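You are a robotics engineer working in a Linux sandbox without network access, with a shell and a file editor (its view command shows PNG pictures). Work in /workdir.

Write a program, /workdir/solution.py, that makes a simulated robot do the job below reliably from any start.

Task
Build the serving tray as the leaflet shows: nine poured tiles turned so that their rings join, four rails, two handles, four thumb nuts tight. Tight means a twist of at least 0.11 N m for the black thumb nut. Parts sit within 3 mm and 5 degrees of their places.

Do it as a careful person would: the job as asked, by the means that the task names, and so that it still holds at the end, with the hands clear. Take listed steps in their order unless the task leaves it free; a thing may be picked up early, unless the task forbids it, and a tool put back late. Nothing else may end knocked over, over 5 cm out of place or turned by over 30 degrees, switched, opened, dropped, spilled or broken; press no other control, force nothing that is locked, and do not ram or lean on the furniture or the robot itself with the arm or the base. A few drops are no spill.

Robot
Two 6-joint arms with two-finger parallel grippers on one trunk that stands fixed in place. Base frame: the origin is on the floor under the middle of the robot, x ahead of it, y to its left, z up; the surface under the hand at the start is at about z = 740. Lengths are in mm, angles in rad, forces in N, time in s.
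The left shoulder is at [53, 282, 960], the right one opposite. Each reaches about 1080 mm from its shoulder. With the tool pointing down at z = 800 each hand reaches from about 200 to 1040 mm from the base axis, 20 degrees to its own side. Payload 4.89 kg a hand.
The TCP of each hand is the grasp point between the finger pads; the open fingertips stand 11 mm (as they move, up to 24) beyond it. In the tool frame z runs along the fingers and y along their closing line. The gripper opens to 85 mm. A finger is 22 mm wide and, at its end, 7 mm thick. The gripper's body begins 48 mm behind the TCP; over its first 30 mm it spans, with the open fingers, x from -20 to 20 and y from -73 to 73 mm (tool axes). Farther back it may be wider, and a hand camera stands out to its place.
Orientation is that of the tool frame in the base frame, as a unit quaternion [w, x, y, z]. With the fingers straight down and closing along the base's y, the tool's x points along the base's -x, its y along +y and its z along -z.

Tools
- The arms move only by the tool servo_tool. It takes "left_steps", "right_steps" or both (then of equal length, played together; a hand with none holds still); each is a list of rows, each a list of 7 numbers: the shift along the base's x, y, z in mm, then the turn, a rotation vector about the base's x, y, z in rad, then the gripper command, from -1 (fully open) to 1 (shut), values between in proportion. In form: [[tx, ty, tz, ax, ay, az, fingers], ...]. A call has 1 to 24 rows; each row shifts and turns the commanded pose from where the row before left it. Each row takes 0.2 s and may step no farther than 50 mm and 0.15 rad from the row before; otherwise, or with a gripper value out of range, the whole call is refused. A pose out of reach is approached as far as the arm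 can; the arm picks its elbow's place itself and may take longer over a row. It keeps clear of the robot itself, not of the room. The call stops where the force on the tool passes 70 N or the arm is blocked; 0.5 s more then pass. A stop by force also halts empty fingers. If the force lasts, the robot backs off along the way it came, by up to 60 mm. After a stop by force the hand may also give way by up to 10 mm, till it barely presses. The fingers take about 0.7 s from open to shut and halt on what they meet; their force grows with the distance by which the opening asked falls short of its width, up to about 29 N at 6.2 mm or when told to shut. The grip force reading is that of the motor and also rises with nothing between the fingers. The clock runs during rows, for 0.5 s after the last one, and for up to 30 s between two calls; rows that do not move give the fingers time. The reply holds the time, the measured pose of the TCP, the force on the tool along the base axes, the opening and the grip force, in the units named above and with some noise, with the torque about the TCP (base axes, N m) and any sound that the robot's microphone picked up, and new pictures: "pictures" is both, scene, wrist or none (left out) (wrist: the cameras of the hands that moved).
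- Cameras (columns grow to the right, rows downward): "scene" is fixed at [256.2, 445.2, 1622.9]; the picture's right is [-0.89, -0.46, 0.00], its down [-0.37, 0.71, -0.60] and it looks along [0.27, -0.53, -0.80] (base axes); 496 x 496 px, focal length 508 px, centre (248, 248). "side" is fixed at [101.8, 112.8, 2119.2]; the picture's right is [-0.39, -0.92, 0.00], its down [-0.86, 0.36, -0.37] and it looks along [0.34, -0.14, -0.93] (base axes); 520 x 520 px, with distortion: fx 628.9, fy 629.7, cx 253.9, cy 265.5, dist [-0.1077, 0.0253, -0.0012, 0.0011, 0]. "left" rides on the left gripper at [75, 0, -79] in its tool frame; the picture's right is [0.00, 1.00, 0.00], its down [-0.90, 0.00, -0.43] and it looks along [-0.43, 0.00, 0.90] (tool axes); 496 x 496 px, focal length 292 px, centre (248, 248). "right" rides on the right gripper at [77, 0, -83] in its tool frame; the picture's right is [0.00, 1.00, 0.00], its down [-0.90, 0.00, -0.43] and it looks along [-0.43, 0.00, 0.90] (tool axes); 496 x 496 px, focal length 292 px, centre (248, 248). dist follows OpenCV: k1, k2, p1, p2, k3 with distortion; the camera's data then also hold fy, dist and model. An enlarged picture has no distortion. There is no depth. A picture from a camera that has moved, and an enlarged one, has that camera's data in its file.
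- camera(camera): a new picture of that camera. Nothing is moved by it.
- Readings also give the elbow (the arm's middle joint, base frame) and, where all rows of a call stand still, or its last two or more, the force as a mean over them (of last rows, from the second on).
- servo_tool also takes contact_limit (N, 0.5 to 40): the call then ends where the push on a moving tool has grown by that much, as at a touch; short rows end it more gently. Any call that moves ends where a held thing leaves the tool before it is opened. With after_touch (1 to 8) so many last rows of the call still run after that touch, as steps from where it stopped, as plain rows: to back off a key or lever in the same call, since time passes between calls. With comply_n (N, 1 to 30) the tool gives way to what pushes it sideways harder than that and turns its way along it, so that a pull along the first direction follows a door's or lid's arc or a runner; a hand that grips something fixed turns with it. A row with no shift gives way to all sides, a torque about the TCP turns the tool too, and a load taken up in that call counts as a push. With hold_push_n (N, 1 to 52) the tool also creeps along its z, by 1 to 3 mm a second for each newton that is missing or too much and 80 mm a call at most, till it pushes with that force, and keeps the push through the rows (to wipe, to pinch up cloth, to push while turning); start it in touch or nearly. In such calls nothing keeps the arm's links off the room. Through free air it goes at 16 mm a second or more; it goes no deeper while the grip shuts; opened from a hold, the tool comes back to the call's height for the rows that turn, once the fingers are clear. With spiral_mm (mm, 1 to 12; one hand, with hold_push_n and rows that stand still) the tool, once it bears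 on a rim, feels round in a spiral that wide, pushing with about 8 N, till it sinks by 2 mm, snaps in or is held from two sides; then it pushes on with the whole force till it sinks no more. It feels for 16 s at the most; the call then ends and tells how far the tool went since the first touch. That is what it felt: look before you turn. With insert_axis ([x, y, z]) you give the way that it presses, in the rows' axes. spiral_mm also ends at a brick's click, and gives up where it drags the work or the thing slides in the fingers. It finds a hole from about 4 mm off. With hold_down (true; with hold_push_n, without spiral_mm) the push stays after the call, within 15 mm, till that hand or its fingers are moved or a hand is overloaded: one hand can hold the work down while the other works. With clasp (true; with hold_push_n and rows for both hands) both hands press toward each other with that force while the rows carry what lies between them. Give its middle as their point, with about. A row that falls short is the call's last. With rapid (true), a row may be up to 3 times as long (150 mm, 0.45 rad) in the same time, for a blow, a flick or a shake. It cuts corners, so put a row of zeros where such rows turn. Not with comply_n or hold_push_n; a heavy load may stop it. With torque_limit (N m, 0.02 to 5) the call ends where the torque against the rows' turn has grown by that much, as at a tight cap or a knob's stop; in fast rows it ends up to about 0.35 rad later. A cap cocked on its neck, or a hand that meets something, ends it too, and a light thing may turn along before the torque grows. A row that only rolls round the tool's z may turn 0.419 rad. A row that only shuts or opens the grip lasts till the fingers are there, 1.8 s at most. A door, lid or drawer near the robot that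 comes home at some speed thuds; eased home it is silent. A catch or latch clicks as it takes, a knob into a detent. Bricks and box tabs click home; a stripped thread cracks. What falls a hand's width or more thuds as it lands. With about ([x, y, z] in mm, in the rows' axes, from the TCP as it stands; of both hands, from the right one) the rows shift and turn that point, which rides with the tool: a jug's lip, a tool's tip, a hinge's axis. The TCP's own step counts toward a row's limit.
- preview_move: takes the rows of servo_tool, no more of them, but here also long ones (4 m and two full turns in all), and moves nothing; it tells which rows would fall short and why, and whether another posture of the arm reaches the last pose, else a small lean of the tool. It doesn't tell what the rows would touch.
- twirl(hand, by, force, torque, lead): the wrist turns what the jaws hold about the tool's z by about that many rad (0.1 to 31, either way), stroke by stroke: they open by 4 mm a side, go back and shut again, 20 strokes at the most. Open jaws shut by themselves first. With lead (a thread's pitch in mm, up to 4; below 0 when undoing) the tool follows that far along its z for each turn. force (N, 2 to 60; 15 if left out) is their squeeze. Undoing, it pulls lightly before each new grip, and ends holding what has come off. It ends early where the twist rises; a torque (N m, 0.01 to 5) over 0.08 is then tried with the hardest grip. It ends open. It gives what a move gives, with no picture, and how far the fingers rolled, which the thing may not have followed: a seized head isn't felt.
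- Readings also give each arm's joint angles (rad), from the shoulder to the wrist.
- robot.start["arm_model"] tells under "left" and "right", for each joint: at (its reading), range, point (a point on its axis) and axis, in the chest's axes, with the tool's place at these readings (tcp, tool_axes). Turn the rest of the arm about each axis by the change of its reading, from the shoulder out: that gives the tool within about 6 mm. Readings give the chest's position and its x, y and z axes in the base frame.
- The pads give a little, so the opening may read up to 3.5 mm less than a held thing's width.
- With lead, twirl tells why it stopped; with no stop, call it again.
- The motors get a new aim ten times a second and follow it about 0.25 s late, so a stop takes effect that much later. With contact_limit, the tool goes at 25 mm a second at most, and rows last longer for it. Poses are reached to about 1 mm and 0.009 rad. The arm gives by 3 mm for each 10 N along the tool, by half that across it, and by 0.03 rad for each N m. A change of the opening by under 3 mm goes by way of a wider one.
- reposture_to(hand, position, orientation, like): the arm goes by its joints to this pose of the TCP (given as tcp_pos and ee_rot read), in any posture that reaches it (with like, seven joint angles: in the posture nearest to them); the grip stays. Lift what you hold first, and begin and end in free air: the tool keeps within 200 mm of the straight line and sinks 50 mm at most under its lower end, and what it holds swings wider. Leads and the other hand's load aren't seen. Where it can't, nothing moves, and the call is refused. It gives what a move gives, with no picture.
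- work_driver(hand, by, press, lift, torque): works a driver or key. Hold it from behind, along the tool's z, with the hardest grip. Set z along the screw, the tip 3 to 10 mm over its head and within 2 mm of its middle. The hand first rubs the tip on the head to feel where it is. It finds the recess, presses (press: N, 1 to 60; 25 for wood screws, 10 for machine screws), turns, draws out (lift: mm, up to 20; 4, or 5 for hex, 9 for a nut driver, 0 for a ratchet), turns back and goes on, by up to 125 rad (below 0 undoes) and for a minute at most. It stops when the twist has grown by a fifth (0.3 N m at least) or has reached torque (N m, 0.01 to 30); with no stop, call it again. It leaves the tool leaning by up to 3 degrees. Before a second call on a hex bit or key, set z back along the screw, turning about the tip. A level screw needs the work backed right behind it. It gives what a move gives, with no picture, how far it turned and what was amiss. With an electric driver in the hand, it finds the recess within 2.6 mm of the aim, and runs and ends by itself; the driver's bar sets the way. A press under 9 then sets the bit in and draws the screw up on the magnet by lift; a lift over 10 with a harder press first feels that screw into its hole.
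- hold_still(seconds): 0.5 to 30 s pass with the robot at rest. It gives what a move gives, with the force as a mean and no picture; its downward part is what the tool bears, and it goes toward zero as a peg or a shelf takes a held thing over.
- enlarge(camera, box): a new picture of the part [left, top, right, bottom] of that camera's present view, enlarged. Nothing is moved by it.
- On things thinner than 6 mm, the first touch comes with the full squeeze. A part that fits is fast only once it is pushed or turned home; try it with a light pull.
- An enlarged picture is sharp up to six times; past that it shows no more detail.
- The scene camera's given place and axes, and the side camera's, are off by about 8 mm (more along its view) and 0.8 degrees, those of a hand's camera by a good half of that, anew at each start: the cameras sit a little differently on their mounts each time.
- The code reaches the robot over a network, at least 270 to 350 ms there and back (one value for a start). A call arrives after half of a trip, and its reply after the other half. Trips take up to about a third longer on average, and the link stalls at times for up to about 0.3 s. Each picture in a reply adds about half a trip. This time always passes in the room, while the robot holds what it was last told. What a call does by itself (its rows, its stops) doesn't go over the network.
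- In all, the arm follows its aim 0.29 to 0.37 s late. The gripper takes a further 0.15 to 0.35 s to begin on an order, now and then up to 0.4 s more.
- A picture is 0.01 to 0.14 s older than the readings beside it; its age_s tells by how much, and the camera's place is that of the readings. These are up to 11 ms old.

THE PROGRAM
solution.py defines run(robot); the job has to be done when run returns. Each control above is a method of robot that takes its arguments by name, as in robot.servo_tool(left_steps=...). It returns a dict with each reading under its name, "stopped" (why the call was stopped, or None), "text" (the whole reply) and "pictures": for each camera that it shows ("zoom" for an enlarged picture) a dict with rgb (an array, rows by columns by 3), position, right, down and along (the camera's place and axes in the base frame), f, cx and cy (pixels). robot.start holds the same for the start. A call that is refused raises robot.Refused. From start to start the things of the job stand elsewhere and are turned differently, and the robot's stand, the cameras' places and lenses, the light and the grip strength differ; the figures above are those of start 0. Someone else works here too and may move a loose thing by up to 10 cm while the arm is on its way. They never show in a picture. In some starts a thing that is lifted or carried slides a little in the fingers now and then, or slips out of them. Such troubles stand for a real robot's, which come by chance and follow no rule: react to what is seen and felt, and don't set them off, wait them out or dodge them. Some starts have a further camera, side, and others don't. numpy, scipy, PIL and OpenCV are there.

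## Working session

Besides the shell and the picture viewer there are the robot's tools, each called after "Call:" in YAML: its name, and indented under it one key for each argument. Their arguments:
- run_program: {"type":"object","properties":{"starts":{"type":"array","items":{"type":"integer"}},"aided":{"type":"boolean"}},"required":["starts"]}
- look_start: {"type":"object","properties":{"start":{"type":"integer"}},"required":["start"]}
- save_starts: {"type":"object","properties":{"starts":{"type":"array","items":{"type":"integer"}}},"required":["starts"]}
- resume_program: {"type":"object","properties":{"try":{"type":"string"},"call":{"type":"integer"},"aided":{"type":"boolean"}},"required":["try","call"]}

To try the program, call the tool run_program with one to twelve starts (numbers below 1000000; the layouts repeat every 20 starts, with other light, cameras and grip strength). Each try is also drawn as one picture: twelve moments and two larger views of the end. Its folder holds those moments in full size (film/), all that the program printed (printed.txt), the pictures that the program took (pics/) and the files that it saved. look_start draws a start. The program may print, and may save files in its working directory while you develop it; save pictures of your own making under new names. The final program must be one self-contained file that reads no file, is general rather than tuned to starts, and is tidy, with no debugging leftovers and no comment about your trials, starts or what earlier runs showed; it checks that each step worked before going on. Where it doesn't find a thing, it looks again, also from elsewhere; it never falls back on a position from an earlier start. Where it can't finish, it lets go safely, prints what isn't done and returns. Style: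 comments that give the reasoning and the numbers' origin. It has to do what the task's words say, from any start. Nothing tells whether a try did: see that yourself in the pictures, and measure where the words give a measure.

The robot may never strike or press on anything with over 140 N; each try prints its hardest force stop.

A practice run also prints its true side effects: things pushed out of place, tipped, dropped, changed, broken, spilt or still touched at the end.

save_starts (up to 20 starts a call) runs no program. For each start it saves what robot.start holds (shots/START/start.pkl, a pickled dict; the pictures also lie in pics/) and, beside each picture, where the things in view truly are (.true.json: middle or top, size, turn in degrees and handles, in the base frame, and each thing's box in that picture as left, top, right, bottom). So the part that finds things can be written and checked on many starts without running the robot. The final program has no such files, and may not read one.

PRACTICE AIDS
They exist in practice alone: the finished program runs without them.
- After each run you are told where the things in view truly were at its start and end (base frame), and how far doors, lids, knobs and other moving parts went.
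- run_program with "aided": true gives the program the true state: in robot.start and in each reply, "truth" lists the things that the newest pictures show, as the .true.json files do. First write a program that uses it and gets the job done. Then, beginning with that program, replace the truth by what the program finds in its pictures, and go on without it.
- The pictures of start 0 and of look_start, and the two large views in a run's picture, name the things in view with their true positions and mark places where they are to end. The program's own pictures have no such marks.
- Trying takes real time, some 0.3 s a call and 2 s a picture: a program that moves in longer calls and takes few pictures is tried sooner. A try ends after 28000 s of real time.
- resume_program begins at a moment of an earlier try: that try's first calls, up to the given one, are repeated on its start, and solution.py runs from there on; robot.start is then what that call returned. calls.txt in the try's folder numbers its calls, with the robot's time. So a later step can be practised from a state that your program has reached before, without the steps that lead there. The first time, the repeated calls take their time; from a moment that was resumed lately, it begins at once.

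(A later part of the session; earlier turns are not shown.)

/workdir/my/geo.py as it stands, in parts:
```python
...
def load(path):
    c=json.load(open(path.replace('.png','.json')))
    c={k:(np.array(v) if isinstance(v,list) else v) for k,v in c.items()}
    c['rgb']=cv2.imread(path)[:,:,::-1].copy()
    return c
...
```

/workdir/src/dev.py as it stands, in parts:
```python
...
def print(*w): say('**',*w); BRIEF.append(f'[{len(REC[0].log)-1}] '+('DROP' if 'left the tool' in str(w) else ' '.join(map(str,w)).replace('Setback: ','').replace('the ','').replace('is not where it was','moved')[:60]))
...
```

```bash
cd /workdir; cat src/c_table.py src/d_job.py
```

```text
# ---------------------------------------------------------------- what stands in the way

class Table:
    """A map of the table: where it is bare, the leaflets and the wall behind, and other people's things."""

    STEP = 3.0
    CLUTTER = 60.0
    WALL = 195.0
    LEAN = np.radians(30)
    BOARD_TOP = 270.0

    def __init__(self, z):
        self.z = z
        self.points = plane_points(pose([660, 0, z]), 510, 690, self.STEP)
        self.x, self.y = self.points[:, 0, 0], self.points[0, :, 1]
        self.seen, self.bare, self.paper = (np.zeros(self.points.shape[:2], bool) for _ in range(3))
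        self.ours = self.seen.copy()
        self.foot, self.boards = None, np.zeros(len(self.y), bool)
        self.clutter = np.full(self.seen.shape, 999.0, np.float32)

    def add(self, view, table_tone):
        tones = view.sample(self.points, cv2.GaussianBlur(view.tones, (0, 0), 1.2)) - table_tone
        # Against the table, paper is about 0.15 bluer than red; the table itself varies by 0.05.
        cool = tones[..., 1] - tones[..., 0]
        glare = view.sample(self.points).max(-1) > 250
        self.seen |= np.isfinite(cool)
        self.bare |= (np.abs(cool) < 0.075) & (np.abs(tones[..., 0]) < 0.06) | glare & (np.abs(cool) < 0.14)
        self.paper |= (cool > 0.09) & (cool < 0.3) & (tones[..., 2] > -0.3)

    def find_foot(self):
        """Finds the line on which the leaflets stand: behind it much more of the table's width is paper."""
        self.left = self.y[(self.bare.sum(0) * self.STEP > 150).nonzero()[0].max()]
        width = (self.paper & ~self.bare)[:, self.y < self.left].sum(1) * self.STEP
        rise = np.convolve(width, np.r_[np.ones(4), -np.ones(4)] / 4, "same")
        # The wall behind gives a second such rise.
        first = np.argmax(rise > max(120, 0.4 * rise.max()))
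        if first:
            self.foot = self.x[first + np.argmax(rise[first:first + 5])] - self.STEP
        return self.foot is not None

    def claim(self, *parts):
        """Takes what shows at these parts' places to be the job's own, and works out the obstacles anew."""
        for part in parts:
            self.ours |= part.kind.covers(apply(inverse(part.T), self.points), 10)
        taken = self.seen & ~self.bare & ~self.ours
        self.front = self.x[(self.bare.sum(1) * self.STEP > 300).nonzero()[0].min()]
        back = (self.x > self.foot + 15) & (self.x < self.foot + 160)
        boards = (taken[back].sum(0) > self.bare[back].sum(0)) & (self.y < self.left)
        self.boards = cv2.morphologyEx(boards.astype(np.uint8), cv2.MORPH_OPEN, np.ones((9, 1))).ravel() > 0
        taken &= ((self.x > self.front + 10) & (self.x < self.foot - 10))[:, None]
        taken &= (self.y < self.left - 10)
        taken = cv2.morphologyEx(taken.astype(np.uint8), cv2.MORPH_OPEN, np.ones((5, 5)))
        taken[:, self.y > self.left + 70] = 1
        self.clutter = cv2.distanceTransform(1 - taken, cv2.DIST_L2, 5) * self.STEP - self.STEP

    def cell(self, points):
        return [(points[..., 0] - self.x[0]) / self.STEP, (points[..., 1] - self.y[0]) / self.STEP]

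    def beside_boards(self, y):
        return np.abs(np.subtract.outer(y, self.y[self.boards])).min(-1, initial=999) - self.STEP

    def gap_to_tall(self, points):
        """Least distance from the points to the leaflets, taken as solid wedges, and to the wall."""
        depth, height = points[:, 0] - self.foot, points[:, 2] - self.z
        to_board = np.maximum.reduce([height * np.sin(self.LEAN) - depth * np.cos(self.LEAN),
                                      height - self.BOARD_TOP, self.beside_boards(points[:, 1])])
        return min(to_board.min(), self.WALL - depth.max())

    def gap_to_clutter(self, points):
        beside = map_coordinates(self.clutter, self.cell(points), order=1, mode="nearest")
        return np.maximum(beside, points[:, 2] - self.z - self.CLUTTER).min()

    def holds(self, point):
        """Whether a part could lie there, so that it is not a printed one or a thing on the next table."""
        x, y = point[:2]
        on_board = x > self.foot and self.beside_boards(y) < 0
        return self.front < x < self.foot + self.WALL and y < self.left and not on_board

    def is_free(self, points, margin):
        """Whether the points lie on table that was seen, that far from its edges and from other people's things."""
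        x, y = points[:, 0], points[:, 1]
        return (self.front + margin < x.min() and x.max() < self.foot - margin and y.max() < self.left - margin
                and map_coordinates(self.seen, self.cell(points), order=0).all()
                and self.gap_to_clutter(points) > margin)


# ---------------------------------------------------------------- the workplace

AROUND = [pose(yaw=i * QUARTER) for i in range(4)]

# The leaflet's steps: each part and its place, seen from the middle of the base's upper face.
STEPS = ([(MIDDLE, pose())]
         + [(EDGE, R @ pose([PITCH, 0, 0])) for R in AROUND]
         + [(CORNER, R @ pose([PITCH, PITCH, 0])) for R in AROUND]
         + [(LOW_RAIL, pose([s * STUD, 0, 0], QUARTER)) for s in (1, -1)]
         + [(HIGH_RAIL, pose([0, s * STUD, 0])) for s in (-1, 1)]
         + [(HANDLE, pose([0, s * STUD, 18])) for s in (-1, 1)]
         + [(NUT, R @ pose([STUD, STUD, 21])) for R in AROUND])


def spread(kind, along, across, height, roll, pitch, yaw):
    """How far a part may be off; the turns are given as the way (mm) that its edges go."""
    return np.array([along, across, height, roll / kind.half[1], pitch / kind.half[0], yaw / kind.half[0]])


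def alike(kind):
    return RAILS if kind in RAILS else (kind,)


def box_gaps(points, T, half, height):
    """How far each point is beside, and how far above, a box that stands on T."""
    local = apply(inverse(T), points)
    return np.linalg.norm(np.maximum(np.abs(local[:, :2]) - half, 0), axis=1), local[:, 2] - height


class Workplace:
    """What is known of the table, the tray and the loose parts, and how the arms get about among them."""

    def __init__(self, robot):
        self.robot = robot
        self.arms = (Arm(robot, "left"), Arm(robot, "right"))
        self.base = self.table = self.active = None
        self.tray, self.loose, self.todo = Tray(), [], list(STEPS)

    # ---- moving about

    def park(self, arm):
        arm.set_opening(85)
        self.travel(arm, pose([420, arm.side * 470, 960], axes=DOWN))

    def use(self, arm):
        """Only one arm is over the work at a time."""
        if self.active not in (None, arm):
            self.park(self.active)
        self.active = arm

    def obstacles(self, *but):
        """Boxes (pose, half sizes, height) for the loose parts and for the tray as far as it is built."""
        boxes = [(self.base, (101, 101), 0)]
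        boxes += [(self.base @ R @ pose([STUD, STUD, 0]), (3, 3), STUD_TIP) for R in AROUND]
        placed = [Part(kind, self.base @ slot) for kind, slot in self.tray.done]
        for part in self.loose + placed:
            if part not in but:
                boxes.append((part.T, part.kind.half, part.kind.height))
                boxes += [(part.T, (50, 5), HANDLE.tall)] * (part.kind is HANDLE)
        return boxes

    def route(self, arm, goal, level):
        """Up to the level and across, round the front of the leaflets if they are in the way."""
        ends = [at_height(T, max(T[2, 3], level)) for T in (arm.aim, goal)]
        # A pose given twice makes the arm pause there; it would cut the corner otherwise.
        if self.table is None or self.table.foot is None:
            return [ends[0], *ends]
        points = hand_points(round(max(arm.width, 42.5 * (1 - arm.fingers))))
        if arm.load:
            points = np.r_[points, corners(arm.held, *arm.load.kind.half)]
        gaps = [self.table.gap_to_tall(apply(between(*ends, t), points)) for t in np.linspace(0, 1, 25)]
        if min(gaps) > min(15, gaps[0] - 1, gaps[-1] - 1):
            return [ends[0], *ends]
        return [ends[0], ends[0], *[pose([min(0, self.table.foot - 120 - T[0, 3]), 0, 0]) @ T for T in ends], ends[1]]

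    def travel(self, arm, goal):
        """Moves the empty hand, with its fingertips some 100 mm above the table. A viewpoint need not be exact."""
        arm.go(*self.route(arm, goal, (740 if self.table is None else self.table.z) + 120), goal, within=100)

    def is_safe(self, arm, T):
        return arm.reaches(T) and self.table.gap_to_tall(apply(T, hand_points(85))) > 15

    def viewpoint(self, arm, point, distance, pitch=0.15, roll=0.0):
        """A pose from which the camera faces the point, leaning back from the leaflets as far as needed."""
        for less in (0, 0.15, 0.3, 0.45, 0.6):
            T = arm.facing(point, distance, pitch=pitch - less, roll=roll)
            if self.is_safe(arm, T):
                return T
        return None

    def face(self, point, distance, **angles):
        """Brings a hand camera to face the point, and returns its arm."""
        for arm in sorted(self.arms, key=lambda a: a is not self.active):
            T = self.viewpoint(arm, point, distance, **angles)
            if T is not None:
                self.use(arm)
                self.travel(arm, T)
                return arm
        raise Trouble(f"no camera can get a view of {point.round()}")

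    # ---- getting to know the place

    def find_base(self, arm, near):
        """Coarse pose of the base. A find counts only in the middle of the picture, where all of it shows."""
        for shift in ((0, 0), (70, 0), (-90, 0), (0, 150), (0, -150)):
            frame = pose([*shift, 0]) @ near
            for _ in range(3):
                self.travel(arm, arm.facing(frame[:3, 3], 380, pitch=0.1, row=-0.35))
                found = find_parts(arm.look_around(), frame, 300, [self.tray], 0.3)
                if not found:
                    break
                way, frame = np.linalg.norm((found[0].T - frame)[:2, 3]), found[0].T
                if way < 25 and found[0].score > 0.45:
                    return frame
        raise Trouble("the base is not to be found")

    def calibrate(self, arm):
        """Finds how the camera really sits on the hand, from nine views of the base's ribs, far and near."""
        self.use(arm)
        base = pose([640, 30, 740 + BOARD]) if self.base is None else self.base
        for attempt in range(3):
            if attempt or self.base is None:
                base = self.find_base(arm, base)
            views = []
            for yaw, pitch, roll, distance, column in (
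                    (0, 0, 0, 260, -0.42), (-60, 25, 0, 230, 0), (0, 5, 20, 240, 0),
                    (0, 0, 0, 260, 0.42), (60, -15, 0, 250, 0), (30, 25, -15, 220, 0)):
                angles = np.radians([yaw * arm.side, pitch, roll * arm.side])
                self.travel(arm, arm.facing(base[:3, 3], distance, *angles, column=column * arm.side))
                views.append(arm.look(corners(base, 88, 88)))
                if len(views) == 1:
                    base = fit_ribs(views, base, (18, 8, 4), height=True)[0]
            base, mount, good = fit_ribs(views, base, (16, 8, 4), height=True, mount=arm.mount)
            if good < 8:
                continue
            for yaw in (1.2, 0, -1.2):
                arm.go(pose(base[:3, 3] + 65 * UP, yaw * arm.side, DOWN) @ pose([-25, 0, 0]))
                views.append(arm.look_around())
            base, mount, good = fit_ribs(views, base, (4, 4), height=True, mount=mount)
            if good >= 6:
                self.base, arm.mount = base, mount
                return
        raise Trouble(f"the {arm.name} camera could not be calibrated")

    def sweep(self, arm, shift=0.0):
        """Yields views of this arm's half of the table from 390 mm above it, front to back, and their middles."""
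        self.use(arm)
        arm.set_opening(85)
        x, y = 310 + shift, self.base[1, 3] + (175 if arm.side > 0 else -245) + shift * arm.side
        while x < 950:
            self.travel(arm, arm.over(np.array([x, y, self.table.z]), 390))
            yield arm.look_around(), pose([x + 80, y, self.table.z])
            last = 999 if self.table.foot is None else self.table.foot - 25
            if x > last - 20:
                return
            x = min(x + 118, last)

    def prepare(self):
        """Calibrates both hand cameras, maps the table and takes stock of the parts."""
        self.park(self.arms[1])
        found = []
        for arm in self.arms:
            self.calibrate(arm)
            self.table = self.table or Table(self.base[2, 3] - BOARD)
            table_tone = None
            for view, frame in self.sweep(arm):
                if table_tone is None:
                    front = plane_points(pose([-150, 0, -BOARD]) @ self.base, 100, 200, 4)
                    table_tone = np.nanmedian(view.sample(front, view.tones), axis=(0, 1))
                self.table.add(view, table_tone)
                found += find_parts(view, frame, 350, least=0.62)
                if frame[0, 3] > 700:
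                    self.table.find_foot()
        if self.table.foot is None:
            raise Trouble("the leaflet, which the arms must keep clear of, is not to be found")
        self.take_stock(found)

    def take_stock(self, found):
        found = [p for p in without_doubles(found) if not self.tray.covers(apply(inverse(self.base), p.T[:3, 3]))]
        self.table.claim(Part(self.tray, self.base))
        for part in found:
            if self.table.holds(part.T[:3, 3]) and self.lacks(part.kind):
                self.loose.append(part)
        self.table.claim(*self.loose)

    def lacks(self, kind):
        return sum(k in alike(kind) for k, _ in self.todo) > sum(p.kind in alike(kind) for p in self.loose)

    # ---- keeping track

    def look_at_base(self, tray):
        """Measures where the base is now, given what is on it: it slides easily. Returns the picture."""
        for _ in range(3):
            arm = self.face(self.base[:3, 3], 240)
            view = arm.look(corners(self.base, 112, 112, 10))
            score, base = climb([view], tray, self.base, first=4.0, last=1.0)
            if score > 0.4 and np.linalg.norm((base - self.base)[:2, 3]) < 15:
                if len(tray.cells) < 9:
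                    base, _, good = fit_ribs([view], base, (5, 4), tray.cells)
                    if good >= 3:
                        self.base = base
                        return view
                if tray.cells:
                    base, good = fit_rim([view], base, tray.rim(), spread(tray, 1, 1, 0.01, 0.01, 0.01, 1), 2.0)
                    if good > 0.5:
                        self.base = base
                        return view
            self.base = self.find_base(arm, self.base)
        raise Trouble("the base cannot be measured")

    def look_at_studs(self, arm, slot, places):
        """Corrects the base's pose by the studs at these places along the slot, each seen from straight above."""
        pairs = []
        for place in places:
            tip = at_height(self.base @ slot @ pose([place, 0, 0]), self.base[2, 3] + STUD_TIP)
            poses = [arm.over(tip[:3, 3], 160, yaw) for yaw in (0, 0.8, -0.8, 1.6, -1.6, 2.4, -2.4)]
            self.travel(arm, next((T for T in poses if self.is_safe(arm, T)), poses[0]))
            seen, good = fit_rim([arm.look(corners(tip, 12, 12))], tip, STUD_RIM, np.r_[1, 1, [1e-4] * 4], 2.0)
            if good < 0.5:
                raise Trouble("a stud does not show where it should")
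            pairs.append((tip[:3, 3], seen[:3, 3]))
        expected, seen = np.swapaxes(pairs, 0, 1)
        spin = np.subtract(*(np.arctan2(*(p[-1] - p[0])[1::-1]) for p in (seen, expected)))
        self.base = pose(seen.mean(0), spin) @ pose(-expected.mean(0)) @ self.base

    def examine(self, part):
        """Measures a part that may lie askew or on something, from three sides. Returns whether it is there."""
        views, point = [], apply(part.T, UP * part.kind.height)
        for pitch, roll in ((0.15, -0.3), (0.15, 0.3), (-0.25, 0.0)):
            arm = self.face(point, 260 if part.kind.long else 200, pitch=pitch, roll=roll)
            views.append(arm.look(corners(part.T, *(part.kind.half + 25), part.kind.height)))
        fits = []
        for kind in alike(part.kind):
            score, T = climb(views, kind, part.T, range(6) if kind.cell else (0, 1, 2, 4, 5), 6.0)
            T, good = fit_rim(views, T, kind.rim(), spread(kind, 2, 2, 2, 1.5, 2, 2), 4.0)
            fits.append((good, score, kind, T))
        good, part.score, part.kind, part.T = max(fits, key=lambda fit: fit[0])
        if part.T[2, 3] < self.table.z + 1.5 and tilt_of(part.T) < 0.07:
            part.T = pose([*part.T[:2, 3], self.table.z], yaw_of(part.T))
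        # Nothing lies inside the tray or the table: such a find is an edge of something else.
        inside = plane_points(part.T @ pose(4 * UP), *(0.8 * part.kind.half), 4).reshape(-1, 3)
        gaps = [box_gaps(inside, *box) for box in self.obstacles(*self.loose)]
        sunk = inside[:, 2].min() < self.table.z or any(((b == 0) & (a < 0)).mean() > 0.2 for b, a in gaps)
        return good > 0.6 and part.score > 0.4 and not sunk

    def views_round(self, point):
        """Yields views of the table and their middles: first round the point, then all over."""
        for shift in ((0, 0), (90, 0), (-110, 0)):
            frame = pose([min(point[0] + shift[0], self.table.foot), point[1] + shift[1], self.table.z])
            yield self.face(frame[:3, 3], 350).look_around(), frame
        for arm in sorted(self.arms, key=lambda a: -a.side * point[1]):
            yield from self.sweep(arm, 55)

    def search(self, kind, point):
        """Looks for a part that has been moved or has fallen, beginning round the point."""
        false = []
        for view, frame in self.views_round(point):
            self.loose = [p for p in self.loose if not is_gone(view, p)]
            found = find_parts(view, frame, 300)
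            found += find_parts(view, frame, 300, alike(kind), 0.4)
            for part in without_doubles(found):
                known = self.loose + false + [Part(k, self.base @ slot) for k, slot in self.tray.done]
                if (self.lacks(part.kind) and self.table.holds(part.T[:3, 3])
                        and not any(part.is_same(other) for other in known)):
                    false.append(Part(part.kind, part.T))
                    if self.examine(part) and not any(part.is_same(other) for other in known):
                        self.loose.append(part)
                        self.table.claim(part)
                    if not self.lacks(kind):
                        return
        raise Trouble(f"no {kind.name} is to be found")
```

```bash
cd /workdir; cat src/e_job.py; cat src/dev.py src/x5.py src/x9.py
```

```text
# ---------------------------------------------------------------- the job

class Grasp:
    """A way to take a part: the tool's pose in the part's axes, and the opening with which it comes down."""

    def __init__(self, kind, angle, tips, play, lean):
        # Leaning about the closing line dips one corner of the 22 mm wide fingertips.
        self.T = (pose([0, 0, tips + 11 * np.sin(abs(lean))], angle, turn([0, lean, 0]))
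                  @ pose([0, 0, tip_length(kind.width)], axes=DOWN))
        self.tips = tips
        self.opening = kind.width + 2 * play + 4 * (kind is HANDLE)


class Job(Workplace):

    def __init__(self, robot):
        super().__init__(robot)
        self.setbacks, self.chance = 0, np.random.default_rng(0)

    # ---- planning

    def room(self, T, opening, but=None):
        """Room (mm) round the hand at that pose. Room below counts fourfold: the way down is felt."""
        points = apply(T, hand_points(opening))
        gaps = [box_gaps(points, *box) for box in self.obstacles(but)]
        return min(self.table.gap_to_tall(points) - 9, self.table.gap_to_clutter(points),
                   *(np.maximum(beside, 4 * above - 3).min() for beside, above in gaps))

    def grasps(self, arm, part, leans=(0.0,)):
        """The best feasible grasp, with its cost, for each heading from which the part can be taken."""
        kind = part.kind
        count = 12 if kind is NUT else 2 if kind.long else 4
        for angle in np.arange(count) * 2 * np.pi / count:
            options = []
            for tips, play, lean in itertools.product(kind.tips, (6, 3), leans):
                grasp = Grasp(kind, angle, tips, play, lean)
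                T = part.T @ grasp.T
                if arm.reaches(T) and arm.reaches(raised(T, 60)):
                    room = self.room(T, grasp.opening, part)
                    if room > 0.5 and apply(T, hand_points(kind.width))[:, 2].min() > self.table.z + 1.5:
                        cost = 12 / min(room, play, 6) + (tips - kind.tips[0]) / 2 + 15 / min(room + 3, 15)
                        cost += abs(yaw_of(T)) + 10 * abs(lean) + part.failures
                        # After setbacks some chance comes in, so that the same try is not made over and over.
                        options.append((cost + self.chance.uniform(0, 2 * self.setbacks), grasp))
            if options:
                yield min(options, key=lambda option: option[0])

    def can_put(self, arm, T, opening):
        return (arm.reaches(T) and arm.reaches(raised(T, 50))
                and self.table.gap_to_tall(apply(T, hand_points(opening))) > 8)

    def under_fingers(self, T):
        """The height of what the fingertips come down on, for the tool at T in the base's axes."""
        cells = [tuple(np.round(apply(T, [0, side * PITCH, 0])[:2] / PITCH).astype(int)) for side in (-1, 1)]
        return EDGE.height if any(cell in self.tray.cells for cell in cells) else RIB

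    def ways_in(self, arm, kind, grasp):
        """The places that the arm can fill with that grasp: (cost, step, the part's pose there)."""
        count = 12 if kind is NUT else kind.turns
        for step in (step for step in self.todo if step[0] is kind):
            for spin in np.arange(count) * 2 * np.pi / count:
                slot = step[1] @ pose(yaw=spin)
                T = self.base @ slot @ grasp.T
                if self.can_put(arm, T, grasp.opening):
                    # A stroke on a nut is half a turn: begun at 90 degrees, it keeps the camera off the leaflet.
                    cost = 3 * abs(yaw_of(T) - QUARTER) if kind is NUT else abs(yaw_of(T))
                    yield cost + (self.under_fingers(slot @ grasp.T) / 2 if kind.cell else 0), step, slot

    def candidates(self, kind):
        """The loose parts that may be of that kind: the sort of a rail is sure only after a close look."""
        return [p for p in self.loose if p.kind is kind or (p.kind in alike(kind) and not p.sure)]

    def plan(self, kind, parts):
        """The best (arm, part, grasp, step, slot) that takes one of the parts to a place, or None."""
        plans = []
        for arm, part in itertools.product(self.arms, parts):
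            for cost, grasp in self.grasps(arm, part):
                cost += (arm is not self.active) + 20 * (part.kind is not kind)
                for more, step, slot in self.ways_in(arm, kind, grasp):
                    way = np.linalg.norm((self.base @ slot - part.T)[:2, 3]) / 300
                    plans.append((cost + more + way, arm, part, grasp, step, slot))
        return min(plans, key=lambda plan: plan[0])[1:] if plans else None

    def spots(self, arm, part, tool):
        """Free places on the table, nearest first, where the arm can put the part that it holds so."""
        kind, boxes = part.kind, self.obstacles(part)
        places = plane_points(pose([*part.T[:2, 3], self.table.z]), 600, 600, 30).reshape(-1, 3)
        outline = plane_points(np.eye(4), *kind.half, 10).reshape(-1, 3)
        for place in places[np.argsort(np.linalg.norm(places - part.T[:3, 3], axis=1))]:
            if self.table.is_free(place[None], 30):
                for spin in (0, 1, -1, 2, -2, 3, -3, 4):
                    T = pose(place, yaw_of(part.T) + spin * np.pi / 4)
                    points = apply(T, outline)
                    if (self.table.is_free(points, 30) and all(box_gaps(points, *b)[0].min() > 22 for b in boxes)
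                            and self.can_put(arm, T @ tool, kind.width + 12)):
                        yield T

    def make_way(self, kind):
        """Moves a part to where it can be taken to its place, or else moves a neighbour that hems it in."""
        wanted = self.candidates(kind)
        if not wanted:
            for part in self.loose:
                part.sure = False
            raise Trouble(f"none of the parts seems to be a {kind.name}")

        def distance(part):
            points = plane_points(part.T, *part.kind.half, 5).reshape(-1, 3)
            return min(box_gaps(points, p.T, p.kind.half, 0)[0].min() for p in wanted)

        for part in wanted + sorted((p for p in self.loose if p not in wanted and distance(p) < 20), key=distance):
            options = [(cost, arm, grasp) for arm in self.arms
                       for cost, grasp in self.grasps(arm, part, (0, 0.2, -0.2, 0.4, -0.4))]
            for _, arm, grasp in sorted(options, key=lambda option: option[0]):
                self.loose.remove(part)
                spot = next((T for T in itertools.islice(self.spots(arm, part, grasp.T), 0, 600, 7)
                             if part not in wanted or self.plan(kind, [Part(kind, T)])), None)
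                self.loose.append(part)
                if spot is not None:
                    self.use(arm)
                    self.pick(arm, part, grasp, alike(part.kind))
                    return self.put_down(arm, [spot])
        raise Trouble(f"no {kind.name} can be brought to its place")

    # ---- taking, carrying and putting down

    def pick(self, arm, part, grasp, sorts):
        """Takes the part, after a close look from just above it, if it is of one of these sorts."""
        kind = part.kind
        part.failures += 1
        arm.set_opening(grasp.opening)
        clear = max(kind.tall - grasp.tips, 0) + 6
        self.travel(arm, raised(part.T @ grasp.T, max(clear + 10, 38 - grasp.tips)))
        view = arm.look(corners(part.T, *(kind.half + 12), kind.height))
        flat = spread(kind, 2.5, 2.5, 0.01, 0.01, 0.01, 1.7)
        fits = [(*fit_rim([view], part.T @ pose([shift, 0, 0]), sort.rim(), flat, 6.0), sort)
                for sort in alike(kind) for shift in ((0, -8, 8) if kind.long else (0,))]
        T, good, sort = max(fits, key=lambda fit: fit[1])
        # Two thirds of a long part's rim are its sides, which fit however far it has slid along them.
        if (good < (0.8 if kind.long else 0.6) or (kind.cell and not is_turned_so(view, kind, T))
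                or (kind is NUT and likeness(view, kind, T)[0] < 0.3)):
            self.loose.remove(part)
            raise Lost(part, f"the {kind.name} is not where it was")
        part.kind, part.T, part.sure = sort, T, True
        if sort not in sorts:
            raise Trouble(f"on a close look the {kind.name} is the other sort")
        tool = T @ grasp.T
        arm.go(tool @ pose([0, 0, -clear]), rest=2)
        if grasp.opening < kind.width + 10 or self.room(tool, grasp.opening, part) < 2.5:
            arm.settle(tool @ pose([0, 0, -clear]), corners(np.eye(4), 11, kind.width / 2), 0.6)
        if not arm.move(tool, step=5, contact_limit=4) and (inverse(tool) @ arm.T)[2, 3] < -2:
            raise Trouble(f"the fingers met something beside the {kind.name}")
        arm.grip(0)
        if abs(arm.width - kind.width) > 3:
            raise Trouble(f"the fingers did not shut on the {kind.name} squarely")
        self.loose.remove(part)
        # The fingers centre the part and square it up; only along them it stays where it was.
        x, _, z = apply(inverse(arm.T), T[:3, 3])
        arm.load, arm.held = part, pose([x, 0, z], axes=inverse(grasp.T)[:3, :3])

    def carry(self, arm, target):
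        """Carries the load gently to that pose, 15 mm above whatever lies along its way."""
        goal = target @ inverse(arm.held)
        outline = plane_points(arm.held, *arm.load.kind.half, 10).reshape(-1, 3)
        hang = max(T[2, 3] - apply(T, outline)[:, 2].min() for T in (arm.aim, goal))
        path = self.route(arm, goal, self.table.z + 35 + hang)
        swept = np.concatenate([apply(between(a, b, t), outline)
                                for a, b in zip(path, path[1:]) for t in np.linspace(0, 1, 40)])
        tops = [corners(T, *half, height)[:, 2].max() for T, half, height in self.obstacles()
                if box_gaps(swept, T, half, height)[0].min() < 15]
        tops += [self.table.z + Table.CLUTTER * (self.table.gap_to_clutter(swept * [1, 1, 0]) < 15)]
        arm.go(*[at_height(T, max(T[2, 3], max(tops) + 15 + hang)) for T in path], goal, step=25)

    def check_grip(self, arm):
        if arm.width < arm.load.kind.width - 4:
            raise Trouble(f"the {arm.load.kind.name} is no longer in the fingers")

    def check_hold(self, arm):
        """Measures how the load sits in the fingers. It counts as having slid only if that fits clearly better."""
        self.check_grip(arm)
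        kind, T = arm.load.kind, arm.T @ arm.held
        view = arm.look(corners(T, *(kind.half + 10), kind.height))
        pivot = arm.T @ pose([0, 0, tip_length(kind.width) - 4])
        roll = 0.3 if kind is HANDLE else 0.03
        stayed = fit_rim([view], T, kind.rim(), spread(kind, 0.6, 0.4, 0.4, roll, 0.3, 0.1), 2.0, pivot)
        slid = fit_rim([view], T, kind.rim(), spread(kind, 3, 0.4, 2.5, roll, 3, 0.1), 7.0, pivot)
        T, good = slid if slid[1] > stayed[1] + 0.1 else stayed
        if good < 0.5:
            raise Trouble(f"the {kind.name} sits askew in the fingers")
        arm.held = inverse(arm.T) @ T

    def let_go(self, arm):
        arm.grip(arm.load.kind.width + 8)
        arm.load = None

    def put_down(self, arm, spots):
        """Puts the load on the first of these places on the table that it gets down to."""
        part = arm.load
        for spot in itertools.islice(spots, 0, 60, 20):
            self.carry(arm, raised(spot, 18))
            goal = spot @ inverse(arm.held)
            arm.move(raised(goal, -2), step=4, contact_limit=3)
            if arm.T[2, 3] < goal[2, 3] + 9:
                part.T = spot
                self.let_go(arm)
                self.loose.append(part)
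                return
        raise Trouble(f"there is no room to put the {part.kind.name} down")

    # ---- fitting the parts

    def line_up(self, arm, slot, height):
        """Brings the load to that height above its place. Returns the tool's pose for the place itself."""
        kind = arm.load.kind
        self.carry(arm, raised(self.base @ slot, height + 12))
        self.check_hold(arm)
        goal = self.base @ slot @ inverse(arm.held)
        keys = corners(arm.held, *((STUD, 0) if kind.long else (20, 20) if kind.cell else (0, 0)))
        arm.go(raised(goal, height), rest=2)
        arm.settle(raised(goal, height), keys, 0.65 if kind.long else 0.5)
        return goal

    def lay_tile(self, arm, slot):
        """Lowers the tile till it, or the fingertips, bear on something, and lets it go."""
        floor = max(self.under_fingers(slot @ inverse(arm.held)) - arm.held[2, 3] + tip_length(50), 0)
        goal = self.line_up(arm, slot, max(floor, RIB) + 2)
        arm.move(raised(goal, floor - 2), step=2, contact_limit=3)
        if arm.stopped and "left the tool" in arm.stopped:
            raise Trouble("the tile slipped out")
        self.let_go(arm)

    def work_down(self, arm, goal, height, first):
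        """Wiggles the load under a light push, toward `first` to begin with, till it is down to that height."""
        second = np.cross(UP, first)
        for size in (1.0, 1.5, 2.0):
            if arm.T[2, 3] < goal[2, 3] + height:
                break
            here = at_height(goal, arm.aim[2, 3])
            shifts = (first, second, -first, -second, 0 * first)
            arm.move(*[pose(size * shift) @ here for shift in shifts], step=size / 2.5, hold_push_n=5)
        return arm.T[2, 3] < goal[2, 3] + height

    def slip_on(self, arm, slot):
        """Lowers a rail or handle over its two studs and all the way down, so that it cannot jam halfway."""
        kind = arm.load.kind
        entry = STUD_TIP - slot[2, 3] - 9 * (kind is HIGH_RAIL)
        for _ in range(3):
            goal = self.line_up(arm, slot, entry + 1.5)
            arm.move(raised(goal, entry - 4), step=2, contact_limit=6)
            if arm.T[2, 3] < goal[2, 3] + entry - 2.5:
                break
            arm.go(raised(goal, entry + 8), step=5)
        else:
            raise Trouble(f"the {kind.name} does not go over its studs")
        # The holes have 0.5 mm of play. Kept outward, a rail misses the ribs and leaves room for the next.
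        outward = self.base[:3, :2] @ slot[:2, 3] / STUD
        goal = pose(0.6 * outward * (kind in RAILS)) @ goal
        arm.move(raised(goal, entry - 6), raised(goal, -1.5), step=3, contact_limit=4)
        self.work_down(arm, goal, 1.5, outward)
        self.let_go(arm)

    def screw_on(self, arm, slot):
        """Lowers the nut over its stud's plain tip onto the thread, and turns it till it is tight."""
        entry = STUD_TIP - slot[2, 3]
        goal = self.line_up(arm, slot, entry + 1.5)
        arm.move(raised(goal, entry - 5.5), step=1, contact_limit=3)
        if not self.work_down(arm, goal, entry - 3, self.base[:3, 0]):
            raise Trouble("the thumb nut does not go over its stud")
        self.check_grip(arm)
        arm.load = None
        # It takes six turns at 1 mm a turn. After eight, the fingertips would come down on the handle.
        for _ in range(4):
            arm.read(self.robot.twirl(hand=arm.name, by=4 * np.pi, force=15, torque=TWIST, lead=1.0))
            arm.aim = arm.T
            arm.set_opening(arm.width)
            if arm.stopped:
                break
        if "torque asked for" not in str(arm.stopped):
            raise Lost(Part(NUT, self.base @ slot), "the thumb nut does not get tight")

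    def misfit(self, kind, slot, T):
        """How far (mm) the part's corners are from their places, sideways and in height."""
        off = corners(inverse(self.base @ slot) @ T, *kind.half) - corners(np.eye(4), *kind.half)
        return np.linalg.norm(off[:, :2], axis=1).max(), np.abs(off[:, 2]).max()

    def rub_home(self, part, slot):
        """Drags a tile that is caught on a rib or a neighbour toward its cell, under the shut fingertips."""
        arm, way = self.active, (self.base @ slot - part.T)[:3, 3] * [1, 1, 0]
        top = apply(part.T, UP * part.kind.height)
        T = pose(top + UP * tip_length(0), axes=DOWN)
        arm.set_opening(0)
        self.travel(arm, raised(T, 8))
        arm.move(raised(T, -4), step=2, contact_limit=3)
        way *= 1 + 2 / max(np.linalg.norm(way), 0.1)
        arm.move(pose(way) @ arm.aim, step=1, hold_push_n=4)
        arm.go(raised(arm.aim, 20))
        arm.set_opening(85)

    def inspect(self, arm, step, slot):
        """Checks from near and from above that the part is in its place, and counts the step as done."""
        kind, tray = step[0], Tray([*self.tray.done, step])
        arm.go(raised(arm.aim, 15))
        views = [arm.look(corners(self.base @ slot, *(kind.half + 8), kind.height)), self.look_at_base(tray)]
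        T, good = fit_rim(views, self.base @ slot, kind.rim(), spread(kind, 1, 1, 1, 0.5, 1, 0.01 + (kind is not NUT)))
        part = Part(kind, T)
        if good < 0.6 or max(self.misfit(kind, slot, T)) > 2 or (kind.cell and not is_turned_so(views[1], kind, T)):
            for tries_left in (2, 1, 0):
                if not self.examine(part):
                    raise Lost(part, f"the {kind.name} is not in its place")
                aside, high = self.misfit(kind, slot, part.T)
                if max(aside, high) < 2.2:
                    break
                if not (kind.cell and aside < 12 and tries_left):
                    self.loose.append(part)
                    raise Trouble(f"the {kind.name} does not sit in its place")
                self.rub_home(part, slot)
                self.look_at_base(tray)
        self.tray, self.setbacks = tray, 0
        self.todo = [other for other in self.todo if other is not step]

    # ---- the whole

    def fit_next(self):
        kind = self.todo[0][0]
        if self.lacks(kind):
            self.search(kind, self.base[:3, 3])
        plan = self.plan(kind, self.candidates(kind))
        if plan is None:
            return self.make_way(kind)
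        arm, part, grasp, step, slot = plan
        if arm is not self.active or not self.tray.done:
            self.use(arm)
            self.look_at_base(self.tray)
            self.use(arm)
        if not kind.cell:
            self.look_at_studs(arm, slot, [0] if kind is NUT else [-STUD, STUD])
        self.pick(arm, part, grasp, [kind])
        (self.lay_tile if kind.cell else self.screw_on if kind is NUT else self.slip_on)(arm, slot)
        self.inspect(arm, step, slot)

    def recover(self, trouble):
        """Gets back to a known state: the hand empty and clear, and the base and all parts located."""
        arm, lost = self.active, trouble.part if isinstance(trouble, Lost) else None
        if arm.load:
            arm.move(raised(arm.aim, 15), step=4, contact_limit=10)
            if arm.width < arm.load.kind.width - 4:
                lost, arm.load = arm.load, None
                lost.T = arm.T @ arm.held
            else:
                self.put_down(arm, self.spots(arm, arm.load, inverse(arm.held)))
        elif arm.fingers > 0.9 and arm.width > 3:
            arm.grip(min(arm.width + 8, 85))
        arm.go(at_height(arm.aim, max(arm.aim[2, 3], self.table.z + 120)))
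        arm.set_opening(85)
        self.look_at_base(self.tray)
        if lost:
            self.search(lost.kind, lost.T[:3, 3])

    def build(self):
        trouble = None
        while self.todo:
            try:
                if trouble:
                    self.recover(trouble)
                trouble = None
                self.fit_next()
            except Trouble as new:
                print(f"Setback: {new}.")
                trouble, self.setbacks = new, self.setbacks + 1
                if self.setbacks > 9:
                    raise

    def leave(self):
        for arm in self.arms:
            if arm.load:
                self.put_down(arm, self.spots(arm, arm.load, inverse(arm.held)))
            self.park(arm)

import pickle, time, traceback, sys
np.set_printoptions(precision=2, suppress=True, linewidth=200)
class Recorder:
    def __init__(s, robot):
        s._r=robot; s.start=robot.start; s.Refused=robot.Refused; s.log=[('start',{},robot.start)]; s.t=0
    def __getattr__(s, name):
        f=getattr(s._r,name)
        def call(**kw):
            r=f(**kw); s.log.append((name,kw,r)); s.t=r.get('time_s',s.t)
            for p in r.get('pictures',{}).values(): p['index']=len(s.log)-1
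            if name=='twirl': h=kw['hand']; say('    twirl',kw['by'],'->',r[h+'_tcp_pos'],r[h+'_grip_width'],r[h+'_moment'],r['text'].split('chest axes')[1].split('\n',1)[1].replace('\n','; '))
            return r
        return call
    def save(s):
        out=[]
        for n,kw,r in s.log:
            r=dict(r); r['pictures']={k:dict(v,rgb=cv2.imencode('.jpg',v['rgb'],[cv2.IMWRITE_JPEG_QUALITY,97,cv2.IMWRITE_JPEG_SAMPLING_FACTOR,cv2.IMWRITE_JPEG_SAMPLING_FACTOR_444])[1]) for k,v in r.get('pictures',{}).items()}
            out.append((n,kw,r))
        pickle.dump((out,NOTES),open('log.pkl','wb'))
NOTES=[]; REC=[None]; JOB=[None]
import builtins
LINES=[]
def say(*w): LINES.append(' '.join(map(str,[f'[{len(REC[0].log)-1} {REC[0].t:.0f}s]',*w])))
def print(*w): say('**',*w); BRIEF.append(f'[{len(REC[0].log)-1}] '+('DROP' if 'left the tool' in str(w) else ' '.join(map(str,w)).replace('Setback: ','').replace('the ','').replace('is not where it was','moved')[:60]))
BRIEF=[]
def d6(A,B):
    d=inverse(A)@B; return f'{d[:3,3].round(1)} {np.degrees(rotvec(d[:3,:3])).round(1)}'
def wrapit(owner,name,after=None,before=None):
    f=owner[name] if isinstance(owner,dict) else getattr(owner,name)
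    def g(*a,**k):
        caller=sys._getframe(1)
        while caller.f_code.co_name.startswith('<'): caller=caller.f_back
        c=caller.f_code.co_name
        b=before(c,*a,**k) if before else None
        r=f(*a,**k)
        if after: after(c,b,r,*a,**k)
        return r
    if isinstance(owner,dict): owner[name]=g
    else: setattr(owner,name,g)
def _vi(c,b,r,s,picture,mount=np.zeros(6)): s.index=picture.get('index',0); s.mount=np.array(mount)
wrapit(View,'__init__',_vi)
def _fr(c,b,r,views,T,rim,spread,reach=3.0,pivot=None):
    kind=next((k.name for k in KINDS if k.rim() is rim),'stud' if rim is STUD_RIM else 'tray')
    NOTES.append(dict(tag=c,kind=kind,views=[(v.index,v.mount) for v in views],T0=T,T=r[0],good=r[1],spread=spread,reach=reach,pivot=pivot))
    say('    rim',c,kind,d6(T,r[0]) if pivot is None else d6(pivot,r[0]@inverse(T)@pivot),f'g{r[1]:.2f}',f'like {likeness(views[0],KIND_[kind],r[0],0. if KIND_[kind].cell else 6.)[0]:.2f}' if kind in KIND_ and c!='check_hold' else '')
KIND_={k.name:k for k in KINDS}
wrapit(globals(),'fit_rim',_fr)
def _cl(c,b,r,views,kind,T,*a,**k):
    if c!='find_parts': say('    climb',c,kind.name,d6(T,r[1]),f'{r[0]:.2f}')
wrapit(globals(),'climb',_cl)
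def _rb(c,b,r,views,base,*a,**k):
    say('    ribs',c,len(views),d6(base,r[0]),'n',r[2],(r[1]*[1,1,1,1e3,1e3,1e3]).round(2) if 'mount' in k else '')
wrapit(globals(),'fit_ribs',_rb)
def _mv(c,b,r,arm,*goals,**k):
    if ('contact_limit' in k or not r or 'hold_push_n' in k) and goals: say('    move',c,'free' if r else 'STOP '+arm.stopped[12:75],'off',(arm.T-goals[-1])[:3,3].round(1),'F',arm.force,'M',arm.moment,'w',arm.width)
wrapit(Arm,'move',_mv)
wrapit(Arm,'settle',lambda c,b,r,*a,**k: say('    settled',round(r,2),'calls',len(REC[0].log)-b),lambda c,*a,**k: len(REC[0].log))
wrapit(Job,'pick',lambda c,b,r,s,arm,*a: say('    picked w',arm.width,arm.held[:3,3]),lambda c,s,arm,part,g,*a: say('PICK',part.kind.name,arm.name,part.T[:3,3].round(),'yaw',round(np.degrees(yaw_of(part.T@g.T))),'tilt',round(np.degrees(tilt_of(part.T))),'tips',g.tips,'open',g.opening,'room',round(s.room(part.T@g.T,g.opening,part),1)))
wrapit(Job,'line_up',None,lambda c,s,arm,slot,h: say('  line_up',slot[:3,3].round(),'yaw',round(np.degrees(yaw_of(s.base@slot@inverse(arm.held)))),'h',round(h,1)))
wrapit(Job,'work_down',lambda c,b,r,s,arm,goal,*a: say('    down',r,round(arm.T[2,3]-goal[2,3],1),'calls',len(REC[0].log)-b),lambda c,*a,**k: len(REC[0].log))
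wrapit(Job,'misfit',lambda c,b,r,*a: say('    misfit',np.round(r,1)))
for n_ in ('search','examine','make_way','put_down','recover','find_base','rub_home'):
    wrapit(Job,n_,(lambda c,b,r,s,*a: say('  examined',r,a[0].kind.name,a[0].T[:3,3].round(1),'tilt',round(np.degrees(tilt_of(a[0].T))))) if n_=='examine' else None,lambda c,s,*a,n_=n_: say(' ',n_.upper()))
def _ts(c,b,r,s,found):
    NOTES.append(dict(tag='prepared',index=len(REC[0].log)-1,base=s.base,mounts=[a.mount for a in s.arms],loose=[(p.kind.name,p.T,p.score) for p in s.loose],table=dict(vars(s.table),points=None)))
    say('STOCK base',s.base[:3,3],round(np.degrees(yaw_of(s.base)),1),'foot',s.table.foot,{k.name:[round(float(p.score),2) for p in s.loose if p.kind is k] for k in KINDS})
wrapit(Job,'take_stock',_ts)
def run(robot):
    rec=REC[0]=Recorder(robot)
    try: experiment(rec)
    except Exception as e: say(traceback.format_exc()); BRIEF.append('EXC '+repr(e)[:90])
    finally:
        rec.save(); open('dev.txt','w').write('\n'.join(LINES)+'\n')
        builtins.print('left to do:',len(JOB[0].todo) if JOB[0] else '?','|',' '.join(BRIEF[:7]+BRIEF[7:][-1:]))
def experiment(robot):
    job=JOB[0]=Job(robot)
    job.prepare()
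    if SKIP_TILES: job.todo=job.todo[9:]
    job.build()
    job.leave()
    say('DONE')
SKIP_TILES=False
def experiment(robot):
    job=JOB[0]=Job(robot)
    job.prepare()
    if SKIP_TILES: job.todo=job.todo[9:]
    job.build()
    job.leave()
    say('DONE')
SKIP_TILES=False
def _probe(c,b,r,s,arm,slot):
    if len(s.todo)!=4: return
    arm.grip(0); y0=yaw_of(arm.T)
    for k in range(14):
        arm.read(s.robot.servo_tool(**{arm.name+'_steps':[[0,0,0,0,0,-0.01,1]]+[[0,0,0,0,0,0,1]]*3}))
        say('    probe',k,round(y0-yaw_of(arm.T),3),arm.moment,arm.force,REC[0].log[-1][2].get('sound',''))
        if abs(arm.moment[2])>0.26: break
    arm.aim=arm.T; arm.grip(34)
wrapit(Job,'screw_on',_probe)
```

```bash
cd /workdir; cat my/offline.py my/show.py; ls shots | tr '\n' ' '; ls runs | tail -30 | tr '\n' ' '; for s in 74 76 85; do echo == $s; grep -E "STOCK|\*\*|examined|MAKE" runs/017_start$s/dev.txt | cut -c1-220 | head -14; done
```

```text
from show import *
class FakeRobot:
    def __init__(s,start): s.start=start
def job_from(run):
    log,notes=loadlog(runname(run))
    start=dict(log[0][2]); start['pictures']={k:dict(v,rgb=cv2.imdecode(v['rgb'],1)) for k,v in start['pictures'].items()}
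    n=[n for n in notes if isinstance(n,dict) and n['tag']=='prepared'][0]
    job=Job(FakeRobot(start)); job.base=n['base']
    for a,m in zip(job.arms,n['mounts']): a.mount=m
    job.table=Table(n["table"]["z"]); vars(job.table).update({k:v for k,v in n['table'].items() if k!='points'})
    job.loose=[Part(KIND[k],T,s) for k,T,s in n['loose']]
    return job
def draw_map(job,scale=1.0):
    t=job.table; im=np.zeros(t.seen.shape+(3,),np.uint8); im[t.seen]=90; im[t.bare]=170; im[t.clutter<=0]=(0,0,200)
    im[int((t.foot-t.x[0])/3),t.boards]=(255,0,0)
    im=cv2.resize(im,None,fx=3*scale,fy=3*scale,interpolation=cv2.INTER_NEAREST)
    def poly(T,half,c): 
        p=corners(T,*half)[[0,1,3,2]]; cv2.polylines(im,[np.int32(np.c_[(p[:,1]-t.y[0]),(p[:,0]-t.x[0])]*scale)],True,c,1)
    poly(job.base,(101,101),(0,255,255))
    for p in job.loose: poly(p.T,p.kind.half,(0,120,0) if p.kind.cell else (0,0,0))
    return im[::-1,::-1].copy()
def sweeps(run):
    """(view, is_first_of_arm) of the first survey, by the logged whole pictures taken high up"""
    log,notes=loadlog(runname(run)); out=[]; mounts={}
    txt=open(f'/workdir/runs/{runname(run)}/dev.txt').read().split('\n')
    import re
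    ms=[np.array(list(map(float,l.split('[')[-1].strip(' ]').split())))/[1,1,1,1e3,1e3,1e3] for l in txt if 'ribs calibrate 9' in l][-2:]
    idx=[int(l[1:].split()[0]) for l in txt if 'ribs calibrate 9' in l][-2:]
    for h,m,i0 in zip(('left','right'),ms,idx):
        i=i0+1; first=True
        while i<len(log):
            n,kw,r=log[i]; i+=1
            if n=='servo_tool':
                if h+'_steps' not in kw: break
                last=r; continue
            if n!='camera': break
            v=View(pic(log,i-1),m)
            if v.eye[2]<1090: break
            w,x,y,z=last[h+'_ee_rot']; T=pose(last[h+'_tcp_pos'],axes=Rotation.from_quat([x,y,z,w]).as_matrix())
            v.hide_beyond(corners(T,12,42.5,11)); v.index=i-1; out.append((v,first)); first=False
    return out
import sys; sys.path.insert(0,'/workdir/my')
import sol; sys.modules['a_core']=sol
from sol import *
from lg import *
np.set_printoptions(legacy='1.25')
KIND={k.name:k for k in KINDS}
def runname(r): return r if '_' in str(r) else sorted(glob.glob(f'/workdir/runs/*_start{r}'))[-1].split('/')[-1]
def draw(im,view,pts,c):
    for u,v in view.project(pts): 
        if abs(u)<5000 and abs(v)<5000: cv2.circle(im,(int(u*8-4),int(v*8-4)),8,c,-1,cv2.LINE_AA,3)
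def rim_of(name): return KIND[name].rim() if name in KIND else STUD_RIM if name=='stud' else Tray(STEPS[:9]).rim()
def tile(run,i,size=400,gain=1.3,cache={}):
    run=runname(run)
    if run not in cache: cache[run]=loadlog(run)
    log,notes=cache[run]
    while not log[i][2].get('pictures'): i-=1
    im=bgr(pic(log,i)['rgb']*gain)
    ns=[n for n in notes if isinstance(n,dict) and any(v[0]==i for v in n.get('views',[]))]
    for n,c in zip(ns[-2:],[(0,255,0),(0,0,255)]):
        v=View(pic(log,i),[m for j,m in n['views'] if j==i][0]); draw(im,v,apply(n['T'],rim_of(n['kind'])[0]),c)
    im=cv2.resize(im,(size,size),interpolation=cv2.INTER_AREA)
    cv2.putText(im,f'{run[9:]}:{i} '+(f"{ns[-1]['tag']} {ns[-1]['kind']}" if ns else ''),(4,14),0,.45,(0,255,255),1); return im
if __name__=='__main__':
    # show.py cols size run:i,i,i run:a-b
    ims=[]; size=int(sys.argv[2])
    for a in sys.argv[3:]:
        r,l=a.split(':')
        for x in l.split(','):
            if '-' in x:
                log,_=loadlog(runname(r)); lo,hi=map(int,x.split('-')); ims+=[tile(r,i,size) for i in range(lo,min(hi+1,len(log))) if log[i][2].get('pictures')]
            else: ims.append(tile(r,int(x),size))
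    grid(ims,'/workdir/my/o.png',int(sys.argv[1]))
0 1 10 11 12 13 14 15 16 17 18 19 2 3 4 5 6 7 8 9 014_start60 014_start61 014_start62 014_start63 014_start64 014_start65 015_start62 015_start63 015_start64 015_start65 015_start66 015_start67 016_start68 016_start69 016_start70 016_start71 016_start72 016_start73 017_start74 017_start75 017_start76 017_start77 017_start78 017_start79 017_start80 017_start81 017_start82 017_start83 017_start84 017_start85 == 74
[66 172s] STOCK base [673.84 -11.52 752.14] -1.4 foot 849.0 {'middle tile': [0.87], 'edge tile': [0.91, 0.91, 0.91, 0.9], 'corner tile': [0.91, 0.9, 0.9, 0.88], 'lower rail': [0.83, 0.83], 'upper rail': [0.78, 0.66], 'ha
[132 310s]   MAKE_WAY
[132 310s] ** Setback: no edge tile can be brought to its place.
[135 316s]   MAKE_WAY
[135 316s] ** Setback: no edge tile can be brought to its place.
[138 321s]   MAKE_WAY
[138 321s] ** Setback: no edge tile can be brought to its place.
[141 326s]   MAKE_WAY
[141 326s] ** Setback: no edge tile can be brought to its place.
[144 330s]   MAKE_WAY
[144 330s] ** Setback: no edge tile can be brought to its place.
[147 335s]   MAKE_WAY
[147 335s] ** Setback: no edge tile can be brought to its place.
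[150 340s]   MAKE_WAY
== 76
[64 169s] STOCK base [552.75  41.12 752.36] 4.6 foot 801.0 {'middle tile': [0.87], 'edge tile': [0.92, 0.92, 0.91, 0.87], 'corner tile': [0.9, 0.9, 0.9, 0.89], 'lower rail': [0.85, 0.81], 'upper rail': [0.86, 0.8], 'hand
[109 266s] ** Setback: the right arm was stopped (stopped in row 8 (right hand): the held thing left the tool; the commanded pose is now the measured one).
[121 294s]   examined True edge tile [ 658.6 -304.4  740.1] tilt 0
[149 354s]   MAKE_WAY
[463 1488s]   MAKE_WAY
[463 1488s] ** Setback: no thumb nut can be brought to its place.
[466 1496s]   MAKE_WAY
[466 1496s] ** Setback: no thumb nut can be brought to its place.
[469 1503s]   MAKE_WAY
[469 1503s] ** Setback: no thumb nut can be brought to its place.
[472 1510s]   MAKE_WAY
[472 1510s] ** Setback: no thumb nut can be brought to its place.
[475 1517s]   MAKE_WAY
[475 1517s] ** Setback: no thumb nut can be brought to its place.
== 85
[66 175s] STOCK base [709.41  32.97 752.32] -2.4 foot 891.0 {'middle tile': [0.92], 'edge tile': [0.94, 0.94, 0.94, 0.93], 'corner tile': [0.93, 0.93, 0.92, 0.91], 'lower rail': [0.88, 0.84], 'upper rail': [0.81, 0.78], 
[475 1581s]   MAKE_WAY
[475 1581s] ** Setback: no thumb nut can be brought to its place.
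[478 1589s]   MAKE_WAY
[478 1589s] ** Setback: no thumb nut can be brought to its place.
[481 1594s]   MAKE_WAY
[481 1594s] ** Setback: no thumb nut can be brought to its place.
[484 1601s]   MAKE_WAY
[484 1601s] ** Setback: no thumb nut can be brought to its place.
[487 1607s]   MAKE_WAY
[487 1607s] ** Setback: no thumb nut can be brought to its place.
[490 1613s]   MAKE_WAY
[490 1613s] ** Setback: no thumb nut can be brought to its place.
[493 1620s]   MAKE_WAY
```

```bash
cd /workdir; ls shots/14 shots/14/pics; python3 - <<'E'
import json,glob
f=glob.glob('shots/14/**/*scene*.true.json',recursive=True)[0]
d=json.load(open(f))
print(type(d)); 
for t in (d if isinstance(d,list) else d.get('things',d)): print(t)
E
```

```text
shots/14:
pics
start.pkl

shots/14/pics:
000_left.json
000_left.png
000_right.json
000_right.png
000_scene.json
000_scene.png
000_side.json
000_side.pngTraceback (most recent call last):
  File "<stdin>", line 2, in <module>
IndexError: list index out of range
```

```bash
cd /workdir; ls shots/*/pics | grep -c true; find . -name "*.true.json" | head; ls runs/017_start74; cat runs/017_start74/printed.txt | head; ls my
```

```text
0
calls.txt
dev.txt
film
film.png
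log.pkl
pics
printed.txt
solution.py
left to do: 15 | [132] no edge tile can be brought to its place. [135] no edge tile can be brought to its place. [138] no edge tile can be brought to its place. [141] no edge tile can be brought to its place. [144] no edge tile can be brought to its place. [147] no edge tile can be brought to its place. [150] no edge tile can be brought to its place. EXC Trouble('no edge tile can be brought to its place')
ba.py
ed.py
geo.py
he_left.npy
he_right.npy
lg.py
m1.png
m2.png
m3.png
mk.sh
montage.py
o.png
o2.png
offline.py
show.py
sol.py
stats.py
sv.py
t1.py
t2.py
t3.py
t_find.py
t_find2.py
tex.pkl
tex.py
```

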